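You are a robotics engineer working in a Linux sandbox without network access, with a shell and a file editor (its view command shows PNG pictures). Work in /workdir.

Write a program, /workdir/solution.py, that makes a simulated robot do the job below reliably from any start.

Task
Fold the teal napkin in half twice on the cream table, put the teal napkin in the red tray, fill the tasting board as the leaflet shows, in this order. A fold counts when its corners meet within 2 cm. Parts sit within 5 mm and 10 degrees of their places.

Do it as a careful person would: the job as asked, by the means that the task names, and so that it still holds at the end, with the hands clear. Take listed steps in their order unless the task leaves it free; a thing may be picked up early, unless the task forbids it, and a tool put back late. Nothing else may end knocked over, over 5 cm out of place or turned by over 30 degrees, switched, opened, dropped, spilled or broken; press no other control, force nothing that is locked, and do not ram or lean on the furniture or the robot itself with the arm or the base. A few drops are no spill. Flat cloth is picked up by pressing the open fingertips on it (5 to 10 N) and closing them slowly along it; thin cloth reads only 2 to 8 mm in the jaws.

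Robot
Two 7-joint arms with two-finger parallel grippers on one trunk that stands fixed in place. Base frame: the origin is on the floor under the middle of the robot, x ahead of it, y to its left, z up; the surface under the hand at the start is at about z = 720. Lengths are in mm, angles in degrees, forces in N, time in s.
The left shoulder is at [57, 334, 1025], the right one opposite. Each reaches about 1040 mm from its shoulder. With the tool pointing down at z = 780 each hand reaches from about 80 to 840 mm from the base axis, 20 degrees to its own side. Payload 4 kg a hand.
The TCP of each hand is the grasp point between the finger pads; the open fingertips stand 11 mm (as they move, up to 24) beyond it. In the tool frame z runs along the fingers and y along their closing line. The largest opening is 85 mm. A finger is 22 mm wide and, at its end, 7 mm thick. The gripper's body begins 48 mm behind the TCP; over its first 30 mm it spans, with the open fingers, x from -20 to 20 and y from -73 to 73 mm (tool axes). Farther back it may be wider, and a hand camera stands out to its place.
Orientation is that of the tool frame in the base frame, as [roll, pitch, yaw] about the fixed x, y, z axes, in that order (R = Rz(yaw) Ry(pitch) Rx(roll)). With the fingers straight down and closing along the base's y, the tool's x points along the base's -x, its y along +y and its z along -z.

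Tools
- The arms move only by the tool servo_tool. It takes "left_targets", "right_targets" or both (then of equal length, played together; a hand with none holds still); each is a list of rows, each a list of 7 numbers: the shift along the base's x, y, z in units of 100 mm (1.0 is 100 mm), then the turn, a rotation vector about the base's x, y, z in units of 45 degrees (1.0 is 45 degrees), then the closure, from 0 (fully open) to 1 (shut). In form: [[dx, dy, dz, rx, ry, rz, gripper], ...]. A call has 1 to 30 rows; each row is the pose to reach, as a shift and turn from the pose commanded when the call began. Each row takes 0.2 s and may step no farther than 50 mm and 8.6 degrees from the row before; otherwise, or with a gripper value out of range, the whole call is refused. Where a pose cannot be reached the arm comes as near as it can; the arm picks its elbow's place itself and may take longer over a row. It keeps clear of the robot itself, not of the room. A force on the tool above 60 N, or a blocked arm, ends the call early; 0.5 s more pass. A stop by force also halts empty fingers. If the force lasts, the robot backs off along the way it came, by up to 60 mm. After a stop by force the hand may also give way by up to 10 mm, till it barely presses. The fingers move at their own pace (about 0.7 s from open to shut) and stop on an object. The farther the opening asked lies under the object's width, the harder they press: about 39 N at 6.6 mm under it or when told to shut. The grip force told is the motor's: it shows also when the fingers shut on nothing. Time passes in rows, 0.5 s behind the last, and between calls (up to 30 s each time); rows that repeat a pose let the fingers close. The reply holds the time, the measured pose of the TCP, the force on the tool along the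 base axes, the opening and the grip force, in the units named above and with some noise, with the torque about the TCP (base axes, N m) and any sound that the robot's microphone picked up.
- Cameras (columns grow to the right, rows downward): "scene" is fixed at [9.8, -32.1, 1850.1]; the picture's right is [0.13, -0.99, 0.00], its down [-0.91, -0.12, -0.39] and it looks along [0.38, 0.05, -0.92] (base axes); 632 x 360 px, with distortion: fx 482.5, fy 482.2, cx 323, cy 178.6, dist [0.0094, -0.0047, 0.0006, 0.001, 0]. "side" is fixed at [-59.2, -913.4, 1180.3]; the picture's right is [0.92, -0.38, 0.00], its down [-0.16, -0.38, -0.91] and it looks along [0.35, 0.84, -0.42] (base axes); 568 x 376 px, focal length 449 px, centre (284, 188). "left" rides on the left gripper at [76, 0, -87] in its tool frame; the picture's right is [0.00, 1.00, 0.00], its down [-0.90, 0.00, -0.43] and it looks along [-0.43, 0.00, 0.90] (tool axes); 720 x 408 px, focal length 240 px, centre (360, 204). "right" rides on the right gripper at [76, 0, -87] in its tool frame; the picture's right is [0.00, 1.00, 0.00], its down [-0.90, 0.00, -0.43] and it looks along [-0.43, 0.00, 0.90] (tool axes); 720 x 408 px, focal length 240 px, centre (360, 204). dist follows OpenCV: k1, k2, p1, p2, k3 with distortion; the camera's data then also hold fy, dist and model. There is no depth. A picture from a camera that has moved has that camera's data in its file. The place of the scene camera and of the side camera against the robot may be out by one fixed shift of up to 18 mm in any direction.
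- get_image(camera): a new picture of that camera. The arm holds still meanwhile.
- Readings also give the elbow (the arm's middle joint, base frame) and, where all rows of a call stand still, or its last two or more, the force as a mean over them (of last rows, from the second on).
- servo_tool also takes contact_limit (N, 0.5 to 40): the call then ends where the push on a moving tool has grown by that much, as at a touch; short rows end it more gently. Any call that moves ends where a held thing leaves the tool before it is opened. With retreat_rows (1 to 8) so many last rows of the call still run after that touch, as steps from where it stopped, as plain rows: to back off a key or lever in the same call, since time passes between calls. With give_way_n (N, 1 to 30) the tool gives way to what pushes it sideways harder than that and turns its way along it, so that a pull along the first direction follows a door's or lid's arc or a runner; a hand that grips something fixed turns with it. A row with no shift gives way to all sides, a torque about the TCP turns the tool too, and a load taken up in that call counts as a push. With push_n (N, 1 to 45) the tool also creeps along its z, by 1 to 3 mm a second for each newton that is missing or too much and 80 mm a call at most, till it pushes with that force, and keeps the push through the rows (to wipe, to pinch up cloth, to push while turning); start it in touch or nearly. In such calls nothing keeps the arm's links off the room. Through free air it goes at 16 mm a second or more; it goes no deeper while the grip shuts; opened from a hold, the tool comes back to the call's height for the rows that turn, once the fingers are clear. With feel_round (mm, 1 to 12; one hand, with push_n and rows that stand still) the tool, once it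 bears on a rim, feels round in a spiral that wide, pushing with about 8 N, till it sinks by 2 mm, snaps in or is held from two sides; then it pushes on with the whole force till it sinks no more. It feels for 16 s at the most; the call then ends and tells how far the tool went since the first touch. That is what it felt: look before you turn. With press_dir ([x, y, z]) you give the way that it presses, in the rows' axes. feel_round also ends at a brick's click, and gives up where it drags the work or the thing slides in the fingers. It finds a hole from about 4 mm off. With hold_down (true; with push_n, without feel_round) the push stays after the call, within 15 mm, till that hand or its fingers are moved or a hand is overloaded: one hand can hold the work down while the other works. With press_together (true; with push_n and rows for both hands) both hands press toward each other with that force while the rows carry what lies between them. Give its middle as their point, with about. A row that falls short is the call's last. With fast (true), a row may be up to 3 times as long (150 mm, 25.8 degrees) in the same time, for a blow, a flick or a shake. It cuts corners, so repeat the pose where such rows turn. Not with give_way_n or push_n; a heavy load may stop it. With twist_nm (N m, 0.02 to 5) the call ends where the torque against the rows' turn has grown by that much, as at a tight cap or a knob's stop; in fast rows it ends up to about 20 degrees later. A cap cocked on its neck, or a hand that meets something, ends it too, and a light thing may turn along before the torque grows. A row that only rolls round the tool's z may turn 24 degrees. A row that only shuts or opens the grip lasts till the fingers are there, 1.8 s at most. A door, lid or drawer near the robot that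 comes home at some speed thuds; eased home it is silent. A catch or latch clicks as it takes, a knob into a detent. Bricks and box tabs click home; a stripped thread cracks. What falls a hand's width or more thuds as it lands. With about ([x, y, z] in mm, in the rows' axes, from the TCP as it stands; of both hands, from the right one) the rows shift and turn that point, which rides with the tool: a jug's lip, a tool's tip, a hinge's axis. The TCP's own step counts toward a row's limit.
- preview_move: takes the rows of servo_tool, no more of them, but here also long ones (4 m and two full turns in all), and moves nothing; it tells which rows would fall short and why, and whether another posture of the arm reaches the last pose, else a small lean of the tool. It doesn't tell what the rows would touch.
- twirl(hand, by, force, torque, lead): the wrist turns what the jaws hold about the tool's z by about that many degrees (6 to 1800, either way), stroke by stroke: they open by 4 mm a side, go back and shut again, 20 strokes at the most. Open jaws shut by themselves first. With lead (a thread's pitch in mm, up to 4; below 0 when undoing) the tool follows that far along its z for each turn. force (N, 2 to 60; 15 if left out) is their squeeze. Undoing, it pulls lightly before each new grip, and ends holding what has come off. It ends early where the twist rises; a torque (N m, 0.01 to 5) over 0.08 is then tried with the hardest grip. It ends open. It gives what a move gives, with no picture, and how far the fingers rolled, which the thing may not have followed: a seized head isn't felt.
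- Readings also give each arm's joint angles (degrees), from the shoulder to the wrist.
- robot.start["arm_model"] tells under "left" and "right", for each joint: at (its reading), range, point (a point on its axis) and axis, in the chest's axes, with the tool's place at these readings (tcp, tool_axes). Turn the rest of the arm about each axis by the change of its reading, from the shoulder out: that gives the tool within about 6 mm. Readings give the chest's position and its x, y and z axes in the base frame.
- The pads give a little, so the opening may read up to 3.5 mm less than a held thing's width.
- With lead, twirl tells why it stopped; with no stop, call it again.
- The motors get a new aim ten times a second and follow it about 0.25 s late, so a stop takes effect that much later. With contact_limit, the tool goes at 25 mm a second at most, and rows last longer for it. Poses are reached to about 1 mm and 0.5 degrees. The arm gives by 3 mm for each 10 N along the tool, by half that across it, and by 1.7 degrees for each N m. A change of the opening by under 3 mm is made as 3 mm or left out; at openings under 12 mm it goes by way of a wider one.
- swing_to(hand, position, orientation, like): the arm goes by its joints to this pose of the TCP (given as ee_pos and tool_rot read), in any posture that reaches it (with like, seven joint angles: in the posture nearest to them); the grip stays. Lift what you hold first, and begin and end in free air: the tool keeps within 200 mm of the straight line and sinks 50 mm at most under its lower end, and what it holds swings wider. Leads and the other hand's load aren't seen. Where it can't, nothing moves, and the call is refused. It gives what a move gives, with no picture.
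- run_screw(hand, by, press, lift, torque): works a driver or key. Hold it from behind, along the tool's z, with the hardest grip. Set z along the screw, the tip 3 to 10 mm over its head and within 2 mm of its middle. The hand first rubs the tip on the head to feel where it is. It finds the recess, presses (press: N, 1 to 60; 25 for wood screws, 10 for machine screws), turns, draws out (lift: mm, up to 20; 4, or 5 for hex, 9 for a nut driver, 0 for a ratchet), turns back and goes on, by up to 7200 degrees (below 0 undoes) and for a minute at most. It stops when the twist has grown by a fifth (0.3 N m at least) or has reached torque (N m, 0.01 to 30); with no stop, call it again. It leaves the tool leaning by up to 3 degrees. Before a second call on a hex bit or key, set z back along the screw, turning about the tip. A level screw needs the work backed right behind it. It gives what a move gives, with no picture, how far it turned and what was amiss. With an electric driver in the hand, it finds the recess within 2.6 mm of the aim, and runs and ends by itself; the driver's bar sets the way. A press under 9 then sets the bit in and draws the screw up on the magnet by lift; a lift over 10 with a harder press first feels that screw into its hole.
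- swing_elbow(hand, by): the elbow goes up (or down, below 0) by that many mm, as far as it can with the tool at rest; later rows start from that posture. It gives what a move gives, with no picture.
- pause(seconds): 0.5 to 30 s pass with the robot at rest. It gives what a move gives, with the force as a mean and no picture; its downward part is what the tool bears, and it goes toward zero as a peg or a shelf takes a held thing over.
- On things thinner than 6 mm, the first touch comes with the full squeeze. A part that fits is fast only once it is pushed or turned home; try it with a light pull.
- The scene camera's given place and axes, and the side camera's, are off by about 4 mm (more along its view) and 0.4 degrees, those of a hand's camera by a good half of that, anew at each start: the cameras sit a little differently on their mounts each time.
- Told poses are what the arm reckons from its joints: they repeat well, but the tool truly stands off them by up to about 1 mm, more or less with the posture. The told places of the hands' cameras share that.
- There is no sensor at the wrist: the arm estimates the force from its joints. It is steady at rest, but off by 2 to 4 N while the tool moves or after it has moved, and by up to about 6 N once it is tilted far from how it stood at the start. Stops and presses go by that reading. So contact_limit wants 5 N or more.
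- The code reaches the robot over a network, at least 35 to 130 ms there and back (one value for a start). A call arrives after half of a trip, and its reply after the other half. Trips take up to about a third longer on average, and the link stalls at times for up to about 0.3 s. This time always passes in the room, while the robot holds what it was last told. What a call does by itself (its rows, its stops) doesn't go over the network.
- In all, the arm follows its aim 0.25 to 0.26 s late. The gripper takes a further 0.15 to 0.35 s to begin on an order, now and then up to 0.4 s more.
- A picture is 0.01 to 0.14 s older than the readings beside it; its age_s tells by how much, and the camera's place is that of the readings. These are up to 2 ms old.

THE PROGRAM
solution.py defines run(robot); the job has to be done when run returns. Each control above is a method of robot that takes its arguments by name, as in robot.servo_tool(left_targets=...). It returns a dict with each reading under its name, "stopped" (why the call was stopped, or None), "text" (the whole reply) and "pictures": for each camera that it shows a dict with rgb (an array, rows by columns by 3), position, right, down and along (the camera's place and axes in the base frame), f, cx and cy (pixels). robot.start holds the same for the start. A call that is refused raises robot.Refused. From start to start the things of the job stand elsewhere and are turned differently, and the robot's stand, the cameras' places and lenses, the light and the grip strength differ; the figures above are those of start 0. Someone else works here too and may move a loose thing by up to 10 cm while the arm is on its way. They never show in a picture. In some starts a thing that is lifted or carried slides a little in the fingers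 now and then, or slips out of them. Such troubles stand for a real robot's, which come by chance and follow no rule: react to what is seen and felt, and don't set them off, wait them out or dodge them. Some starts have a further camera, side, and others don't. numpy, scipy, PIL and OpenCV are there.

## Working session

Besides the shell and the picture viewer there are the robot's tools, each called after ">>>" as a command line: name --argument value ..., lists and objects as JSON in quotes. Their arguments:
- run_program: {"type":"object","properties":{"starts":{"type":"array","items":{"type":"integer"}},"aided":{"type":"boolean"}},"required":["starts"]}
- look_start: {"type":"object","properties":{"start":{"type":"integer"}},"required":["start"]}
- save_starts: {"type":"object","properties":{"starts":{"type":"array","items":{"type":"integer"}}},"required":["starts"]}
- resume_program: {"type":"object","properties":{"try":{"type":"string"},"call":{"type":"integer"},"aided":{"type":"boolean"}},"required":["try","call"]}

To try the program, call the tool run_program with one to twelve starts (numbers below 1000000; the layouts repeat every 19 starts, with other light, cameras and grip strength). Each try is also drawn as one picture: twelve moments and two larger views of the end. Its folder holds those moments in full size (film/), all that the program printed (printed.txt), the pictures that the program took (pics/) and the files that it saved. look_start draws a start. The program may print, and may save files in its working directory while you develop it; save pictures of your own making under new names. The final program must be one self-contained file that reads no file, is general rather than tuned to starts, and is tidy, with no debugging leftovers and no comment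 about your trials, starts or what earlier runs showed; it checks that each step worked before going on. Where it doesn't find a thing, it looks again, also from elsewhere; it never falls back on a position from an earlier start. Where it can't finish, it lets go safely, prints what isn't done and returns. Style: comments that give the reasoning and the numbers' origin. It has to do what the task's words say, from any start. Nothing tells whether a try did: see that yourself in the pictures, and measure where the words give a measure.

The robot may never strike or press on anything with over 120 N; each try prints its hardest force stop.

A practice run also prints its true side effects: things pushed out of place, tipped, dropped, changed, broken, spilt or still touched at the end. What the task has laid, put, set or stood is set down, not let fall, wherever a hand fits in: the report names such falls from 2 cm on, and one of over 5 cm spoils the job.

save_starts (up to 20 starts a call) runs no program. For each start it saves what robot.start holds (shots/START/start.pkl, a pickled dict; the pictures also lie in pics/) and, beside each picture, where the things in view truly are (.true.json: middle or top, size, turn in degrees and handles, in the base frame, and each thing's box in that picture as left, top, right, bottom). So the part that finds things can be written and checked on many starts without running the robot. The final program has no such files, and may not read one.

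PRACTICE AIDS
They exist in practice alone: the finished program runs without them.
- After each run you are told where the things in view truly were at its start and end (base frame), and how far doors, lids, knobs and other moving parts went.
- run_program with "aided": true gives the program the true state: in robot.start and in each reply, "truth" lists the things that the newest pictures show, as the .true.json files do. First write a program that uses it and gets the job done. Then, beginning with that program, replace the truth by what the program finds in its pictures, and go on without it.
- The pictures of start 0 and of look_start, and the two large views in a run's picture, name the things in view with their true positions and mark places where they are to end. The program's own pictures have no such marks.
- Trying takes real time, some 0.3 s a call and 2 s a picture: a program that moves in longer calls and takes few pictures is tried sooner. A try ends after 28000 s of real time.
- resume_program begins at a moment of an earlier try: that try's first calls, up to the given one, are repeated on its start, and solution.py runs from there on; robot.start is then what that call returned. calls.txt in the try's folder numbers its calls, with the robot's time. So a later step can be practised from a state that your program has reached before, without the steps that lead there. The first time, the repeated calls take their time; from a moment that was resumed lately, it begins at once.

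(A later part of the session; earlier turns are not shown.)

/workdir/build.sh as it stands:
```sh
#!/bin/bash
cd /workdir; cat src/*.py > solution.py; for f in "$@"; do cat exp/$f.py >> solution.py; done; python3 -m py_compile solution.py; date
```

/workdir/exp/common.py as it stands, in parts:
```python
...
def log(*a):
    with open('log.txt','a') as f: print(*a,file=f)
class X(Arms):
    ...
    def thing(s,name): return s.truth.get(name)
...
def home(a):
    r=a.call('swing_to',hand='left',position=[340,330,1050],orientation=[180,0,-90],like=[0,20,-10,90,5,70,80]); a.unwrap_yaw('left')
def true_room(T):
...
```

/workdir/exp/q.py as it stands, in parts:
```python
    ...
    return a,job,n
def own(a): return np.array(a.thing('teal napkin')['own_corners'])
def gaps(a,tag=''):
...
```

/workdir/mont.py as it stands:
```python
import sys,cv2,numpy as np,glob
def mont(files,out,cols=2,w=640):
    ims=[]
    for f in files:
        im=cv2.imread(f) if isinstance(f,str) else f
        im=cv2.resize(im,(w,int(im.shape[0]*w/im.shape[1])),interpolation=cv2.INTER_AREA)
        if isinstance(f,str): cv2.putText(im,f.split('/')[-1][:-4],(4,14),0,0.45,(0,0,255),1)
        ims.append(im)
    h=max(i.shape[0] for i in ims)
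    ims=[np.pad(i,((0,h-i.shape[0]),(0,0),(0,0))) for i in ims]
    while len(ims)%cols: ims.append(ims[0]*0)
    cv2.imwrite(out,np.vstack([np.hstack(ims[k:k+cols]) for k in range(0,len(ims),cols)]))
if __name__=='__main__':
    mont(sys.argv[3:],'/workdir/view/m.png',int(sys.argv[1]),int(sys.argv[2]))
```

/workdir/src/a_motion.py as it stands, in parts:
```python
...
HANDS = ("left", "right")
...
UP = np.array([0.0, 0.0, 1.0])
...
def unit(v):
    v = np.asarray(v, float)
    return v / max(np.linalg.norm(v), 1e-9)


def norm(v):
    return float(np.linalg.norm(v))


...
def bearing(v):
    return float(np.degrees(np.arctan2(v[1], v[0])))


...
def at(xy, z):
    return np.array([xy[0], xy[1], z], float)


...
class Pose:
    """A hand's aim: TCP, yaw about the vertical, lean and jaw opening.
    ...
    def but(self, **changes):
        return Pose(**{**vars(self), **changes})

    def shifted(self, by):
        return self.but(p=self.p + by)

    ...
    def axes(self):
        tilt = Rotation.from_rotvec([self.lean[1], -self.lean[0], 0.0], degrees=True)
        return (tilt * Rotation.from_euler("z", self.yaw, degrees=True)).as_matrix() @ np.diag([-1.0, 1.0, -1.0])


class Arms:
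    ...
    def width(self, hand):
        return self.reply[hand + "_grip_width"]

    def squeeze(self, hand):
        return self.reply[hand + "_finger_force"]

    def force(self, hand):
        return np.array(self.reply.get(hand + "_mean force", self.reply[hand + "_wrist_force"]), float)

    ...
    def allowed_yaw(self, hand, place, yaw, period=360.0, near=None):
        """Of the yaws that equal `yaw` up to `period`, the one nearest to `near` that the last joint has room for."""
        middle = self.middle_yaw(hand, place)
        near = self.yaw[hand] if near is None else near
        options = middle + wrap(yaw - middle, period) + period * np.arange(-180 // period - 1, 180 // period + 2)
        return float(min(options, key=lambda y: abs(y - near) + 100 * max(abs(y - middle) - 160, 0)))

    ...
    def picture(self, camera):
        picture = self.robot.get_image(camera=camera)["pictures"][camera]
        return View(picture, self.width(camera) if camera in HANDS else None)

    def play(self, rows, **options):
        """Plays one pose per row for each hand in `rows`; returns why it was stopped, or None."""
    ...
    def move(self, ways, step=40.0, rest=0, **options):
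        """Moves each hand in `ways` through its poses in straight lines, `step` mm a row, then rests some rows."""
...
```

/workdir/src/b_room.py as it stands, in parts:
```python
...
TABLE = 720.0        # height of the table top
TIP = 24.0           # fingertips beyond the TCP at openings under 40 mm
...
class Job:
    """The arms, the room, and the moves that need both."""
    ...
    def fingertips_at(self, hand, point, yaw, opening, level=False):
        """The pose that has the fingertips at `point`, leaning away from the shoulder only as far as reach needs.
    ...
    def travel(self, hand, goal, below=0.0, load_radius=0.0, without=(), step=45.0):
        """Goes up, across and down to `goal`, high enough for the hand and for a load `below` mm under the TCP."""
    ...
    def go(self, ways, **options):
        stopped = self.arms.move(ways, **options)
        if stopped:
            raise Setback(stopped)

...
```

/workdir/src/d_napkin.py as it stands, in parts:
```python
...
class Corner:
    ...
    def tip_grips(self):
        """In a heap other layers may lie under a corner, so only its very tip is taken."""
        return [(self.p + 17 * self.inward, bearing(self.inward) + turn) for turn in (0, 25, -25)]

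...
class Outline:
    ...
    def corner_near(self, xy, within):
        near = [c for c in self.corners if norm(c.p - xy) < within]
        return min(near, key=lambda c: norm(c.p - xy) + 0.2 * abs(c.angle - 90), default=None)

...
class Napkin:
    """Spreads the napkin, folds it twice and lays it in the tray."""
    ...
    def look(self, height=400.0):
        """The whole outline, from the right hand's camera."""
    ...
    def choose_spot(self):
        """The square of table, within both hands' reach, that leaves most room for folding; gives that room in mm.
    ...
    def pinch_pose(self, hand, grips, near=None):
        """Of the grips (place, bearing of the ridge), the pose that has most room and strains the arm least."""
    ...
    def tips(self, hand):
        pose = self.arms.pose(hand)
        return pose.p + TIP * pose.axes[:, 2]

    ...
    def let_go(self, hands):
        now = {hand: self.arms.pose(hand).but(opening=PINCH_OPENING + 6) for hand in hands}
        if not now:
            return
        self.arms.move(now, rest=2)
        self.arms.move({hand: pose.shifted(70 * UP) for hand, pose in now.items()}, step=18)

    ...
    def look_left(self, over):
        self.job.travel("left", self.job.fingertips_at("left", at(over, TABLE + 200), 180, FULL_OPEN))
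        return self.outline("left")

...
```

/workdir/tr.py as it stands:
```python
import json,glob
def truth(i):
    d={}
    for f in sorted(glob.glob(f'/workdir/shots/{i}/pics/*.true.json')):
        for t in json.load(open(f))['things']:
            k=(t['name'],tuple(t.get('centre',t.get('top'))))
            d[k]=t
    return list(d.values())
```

View /workdir/view/m.png

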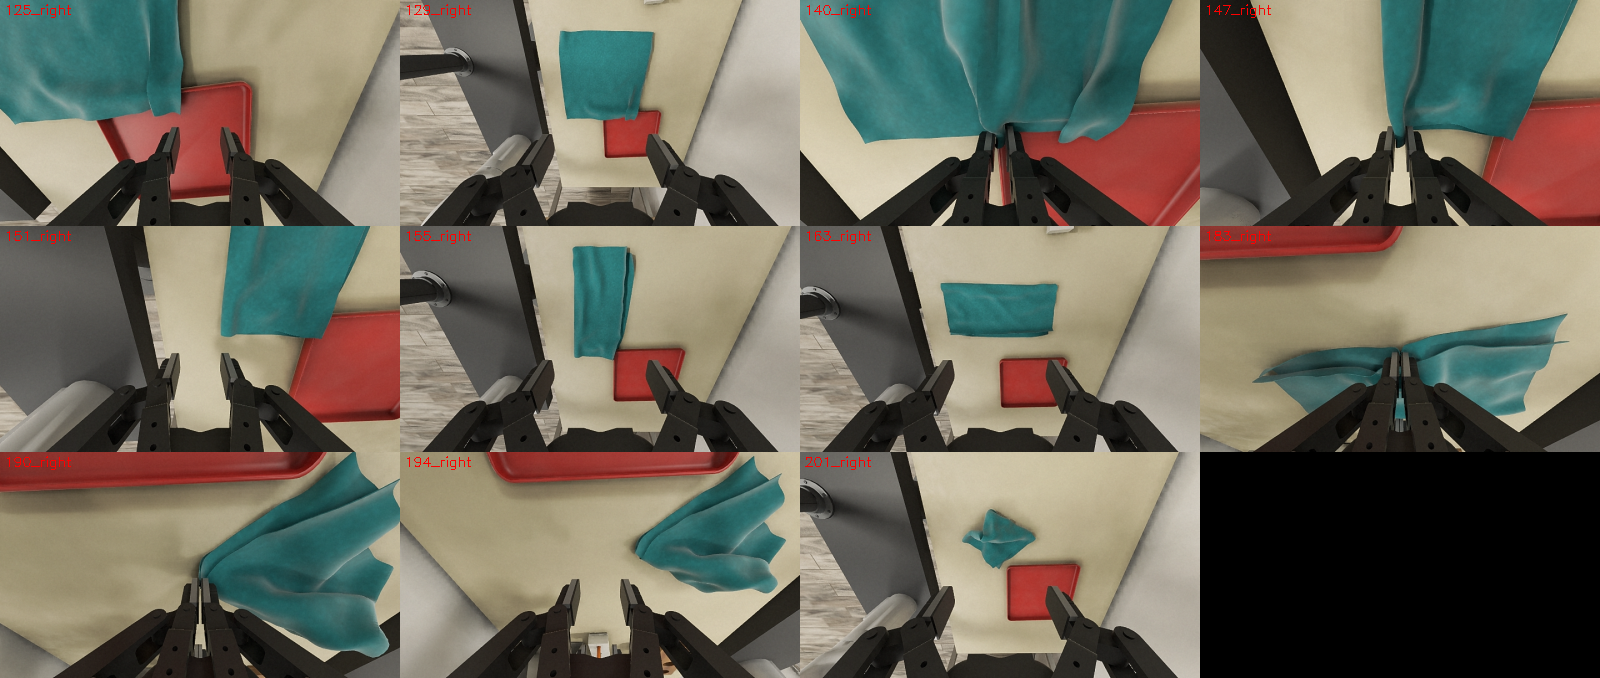

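```bash
cd /workdir && python3 - <<'EOF'
import cv2,glob
from mont import mont
fs=sorted(glob.glob('runs/022_start12/pics/*left.png'))
print([f.split('/')[-1] for f in fs[-10:]])
c=lambda n,x0,x1,y0,y1: cv2.imread(f'runs/022_start12/pics/{n}.png')[y0:y1,x0:x1]
f=[x.split('/')[-1][:-4] for x in fs]
mont([c(f[-7],60,660,0,300),c(f[-6],60,660,0,300),c(f[-5],60,660,0,300),c(f[-4],60,660,0,300),c('163_right',220,520,60,210),c('183_right',60,660,60,360)],'view/m.png',2,760)
EOF
```

```text
['124_left.png', '139_left.png', '146_left.png', '150_left.png', '182_left.png', '189_left.png', '193_left.png']
```

View /workdir/view/m.png

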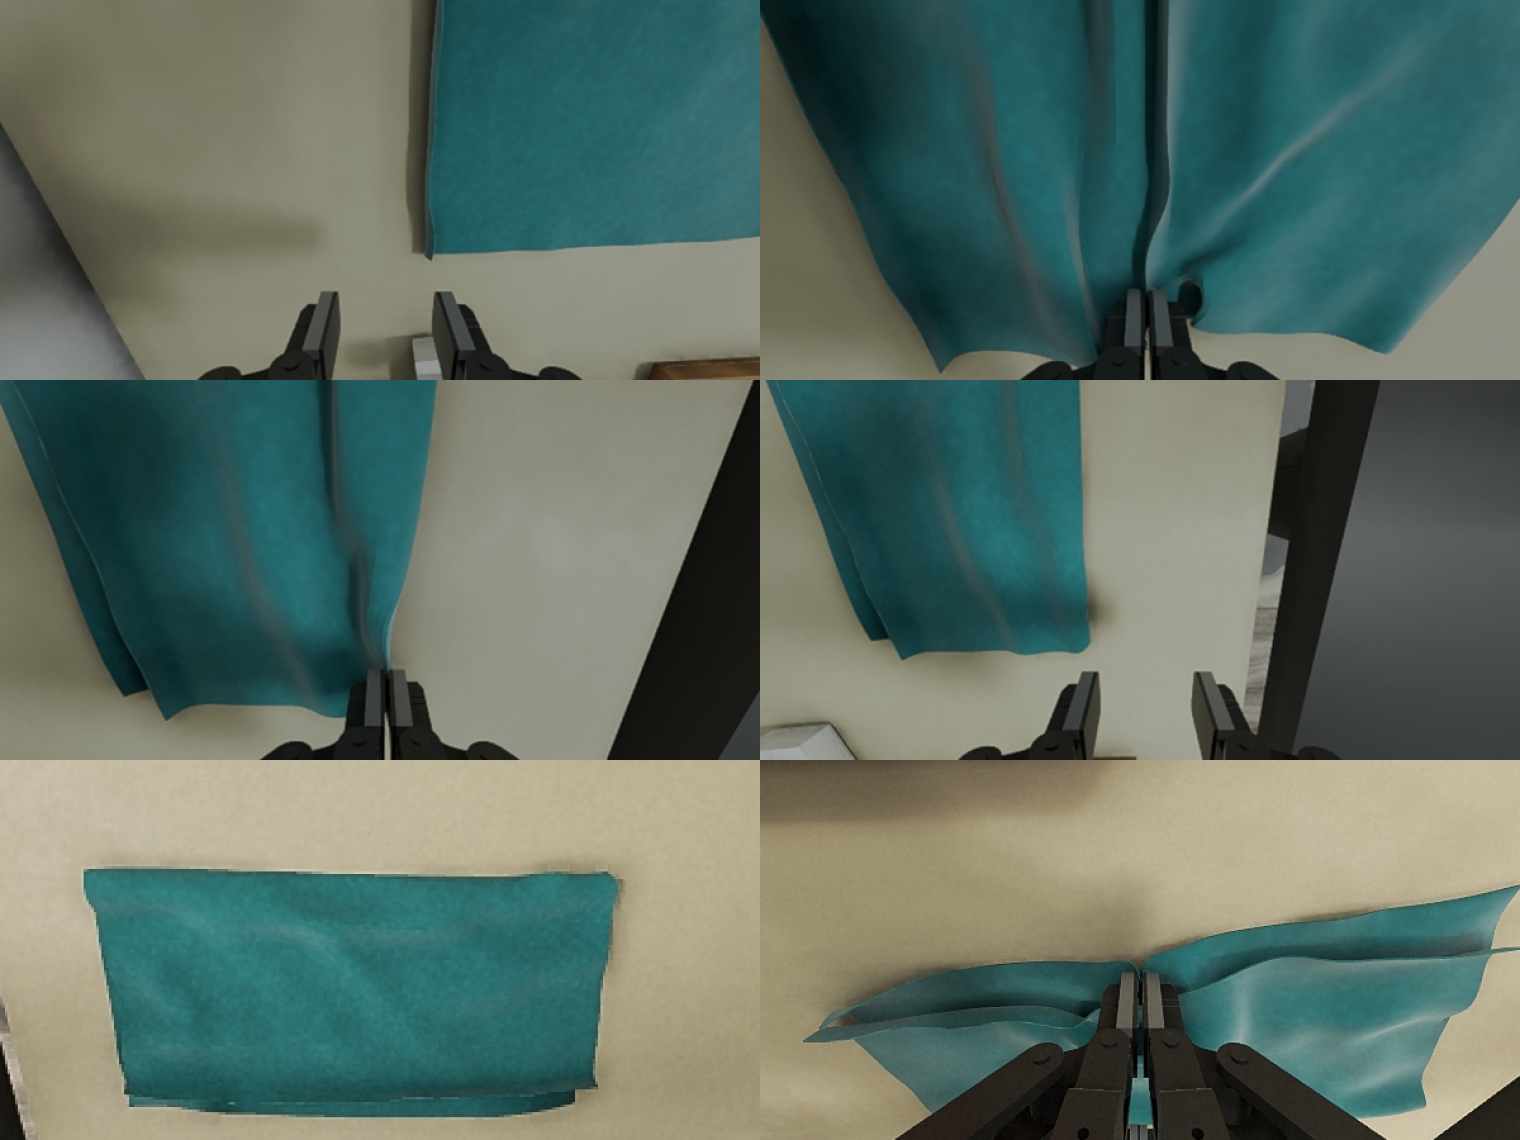

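```bash
cd /workdir && cat spots.py | head -40; python3 spots.py 2>&1 | tail -20
```

```text
import importlib, sys, numpy as np, cv2, pickle, time
import solution as S
from tr import truth
ims=[]
class A: SHOULDER=S.Arms.SHOULDER
for i in range(19):
    T={t['name']:t for t in truth(i)}
    room=S.true_room(T); job=S.Job(A,room); n=S.Napkin(job)
    t0=time.process_time(); g=n.choose_spot(); dt=time.process_time()-t0
    print(i,round(g),n.spot.centre,n.spot.yaw,round(dt,2))
    im=np.full((300,400,3),255,np.uint8)
    P=lambda p:(int(200-p[1]*0.3),int(300-p[0]*0.3))
    cv2.line(im,P((room.near_edge,-700)),P((room.near_edge,700)),(0,0,0)); cv2.line(im,P((room.near_edge+610,-700)),P((room.near_edge+610,700)),(0,0,0))
    for k,b in room.things.items():
        if b.size[0]==0: cv2.circle(im,P(b.centre),int(b.radius*.3),(0,0,200))
        else: cv2.polylines(im,[np.array([P(c) for c in S.Box(b.centre,b.yaw,b.size+2*b.radius,0).corners()])],True,(0,0,200))
    cv2.polylines(im,[np.array([P(c) for c in n.spot.corners()])],True,(160,160,0),2)
    cv2.circle(im,P(T['teal napkin']['centre']),4,(160,160,0),-1)
    cv2.putText(im,f'{i} g{g:.0f}',(3,290),0,0.6,(0,0,0),2)
    ims.append(im)
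from mont import mont
mont(ims,'view/m.png',5,400)
0 33 [ 640. -156.] 15.0 0.41
1 30 [ 534. -276.] 5.0 0.4
2 19 [ 510. -140.] 0.0 0.4
3 10 [ 360. -116.] 0.0 0.4
4 5 [442. -52.] -20.0 0.4
5 36 [ 682. -108.] 10.0 0.4
6 29 [ 450. -108.] 0.0 0.4
7 20 [ 450. -124.] -5.0 0.4
8 10 [ 392. -132.] -20.0 0.39
9 -4 [ 510. -100.] -10.0 0.39
10 28 [ 518. -180.] 0.0 0.39
11 6 [ 460. -108.] -5.0 0.39
12 30 [384. -52.] -5.0 0.39
13 2 [ 392. -148.] -10.0 0.41
14 37 [ 480. -140.] 0.0 0.39
15 30 [ 376. -228.] 0.0 0.4
16 30 [ 492. -140.] -10.0 0.4
17 9 [ 518. -188.] -5.0 0.4
18 20 [ 410. -140.] 0.0 0.39
```

View /workdir/view/m.png

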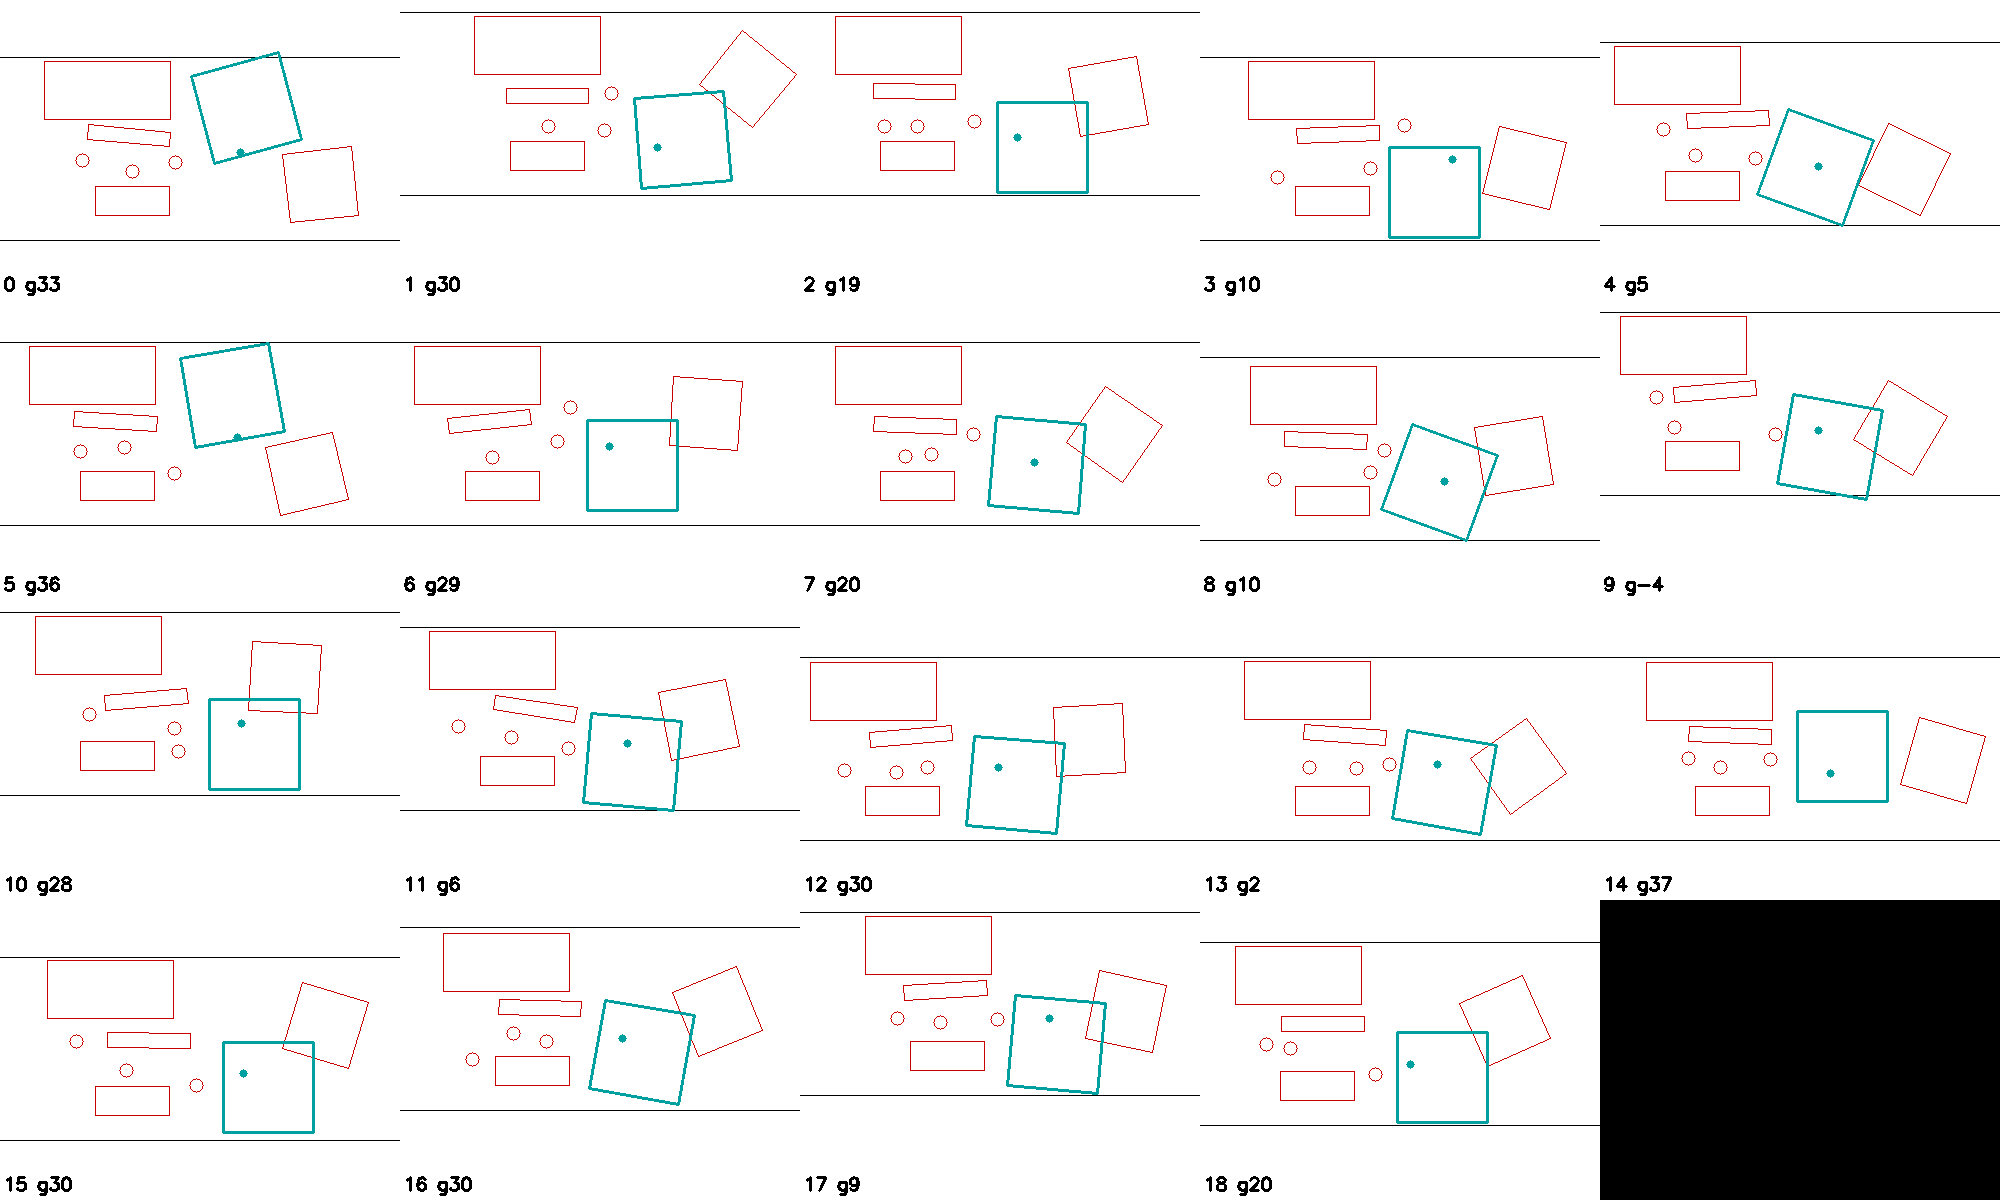

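```bash
cd /workdir && cat > exp/e7.py <<'EOF'
import os
SEQ={0:[1,0,0],1:[1,.82,.64,.46,0,0],2:[1,.8,.6,.4,.2,0,0],3:[1,.6,0,0]}
def pinch4(n,hand,pose,seq,force=7):
    a=n.arms; opening=pose.opening
    n.job.travel(hand,pose.shifted(12*UP)); t0=a.reply['clock']
    a.move({hand: pose.shifted(-6 * UP)}, step=4, contact_limit=5)
    now=a.pose(hand); t1=a.reply['clock']
    a.play({hand: [now.but(opening=opening*o) for o in SEQ[seq]]}, push_n=force, press_dir=[0,0,-1])
    t2=a.reply['clock']; ws=[(a.width(hand),a.squeeze(hand))]; f=a.force(hand)[2]
    a.move({hand:a.pose(hand).shifted(6*UP)},step=3,rest=2); ws.append((a.width(hand),a.squeeze(hand)))
    log('PINCH',hand,'seq',seq,'F',force,f,'z',now.p[2],ws,'dt',round(t2-t1,1))
def run(robot):
    k=int(os.getcwd().split('start')[-1]); idx=[0,1,2,5,6,7,10,12,14,15,16,18].index(k%19)
    a=X(robot); home(a); a.picture('left'); room=true_room(a.truth); job=Job(a,room); n=Napkin(job)
    n.centre=np.array(a.thing('teal napkin')['centre'][:2]); n.choose_spot(); spot=n.spot
    outline=n.look(); best=outline.corner_near(np.array(a.thing('teal napkin')['own_corners'][0][:2]),20)
    pinch4(n,'right',n.pinch_pose('right',best.tip_grips())[1],idx%4)
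    def d(tag):
        o=np.array(a.thing('teal napkin')['own_corners']); log(tag,np.linalg.norm(o[1:]-o[0],axis=1).round(),o.astype(int).tolist(),'w',a.width('right'),a.reply['clock'],time.strftime('%M:%S'))
    here=n.tips('right'); y0=spot.centre[1]+130; x0=min(spot.centre[0]-20,520); L=405
    p0=a.pose('right'); body=bearing(best.inward)
    # turn so that the body's side of the grip faces the tail
    yaw=a.allowed_yaw('right',np.array([x0,y0-200]),p0.yaw+90-body,360,-130); log('yaw',p0.yaw,body,yaw)
    def P(y,z,lean=0,dx=0): 
        tip=np.array([x0+dx,y0-y,TABLE+z]); p=Pose(tip,yaw,(0,lean),0); p.p=tip-TIP*p.axes[:,2]; return p
    job.go({'right':[p0.but(p=at(here,860)),p0.but(p=at(n.centre,1020)),p0.but(p=at(n.centre,1160)),P(0,L+15)]},step=35,rest=5)
    v=idx//3
    if v==0: job.go({'right':[P(120,L-40),P(300,L-150),P(430,L-260)]},step=25)
    if v==1: job.go({'right':[P(120,L-40),P(300,L-160,15),P(430,130,35),P(480,45,50)]},step=25)
    if v==2: a.play({'right':[P(50,L),P(150,L-40),P(260,L-110),P(350,L-190),P(405,L-245),P(430,L-260),P(430,L-260)]},fast=True)
    if v==3: job.go({'right':[P(60,L-20,0,40),P(120,L-50,0,-40),P(180,L-85,0,40),P(240,L-120,0,-40),P(300,L-160,0,40),P(360,L-205,0,-30),P(430,L-260)]},step=48)
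    o=n.look_left(np.array([x0+10,y0-130])); d(f'fan v{v}')
    apex=n.tips('right')[:2]; tail=max(o.corners,key=lambda c:norm(c.p-apex)); log('tail',tail.p.round(),round(tail.angle),np.round(tail.lengths))
    for j in range(4):
        t=np.array(a.thing('teal napkin')['own_corners'][2][:2]); u=unit(apex-t); xy=t+(32+0*j)*u
        pose=job.fingertips_at('left',at(xy,TABLE),a.allowed_yaw('left',xy,bearing(u),180,90),32,level=True)
        pinch4(n,'left',pose,(idx+j)%4,(5,7,9)[(idx+j)%3])
        if j<3:
            n.let_go(['left']); a.picture('left')
    a.move({'left':a.pose('left').shifted(40*UP)},step=15)
    for lim in (5,5,5):
        p=a.pose('left'); u=unit(p.p-a.pose('right').p)
        s=a.move({'left':p.shifted(u*70)},step=5,contact_limit=lim)
        log('pull',bool(s),round(norm(a.pose('left').p-p.p)),'span',round(norm(n.tips('left')-n.tips('right'))),[(a.width(h),a.squeeze(h),round(norm(a.force(h)),1)) for h in HANDS],s and s[:60])
        if min(a.width(h) for h in HANDS)<0.5: break
    a.picture('left'); d('end')
EOF
./build.sh common e7
```

```text
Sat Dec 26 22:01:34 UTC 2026
```

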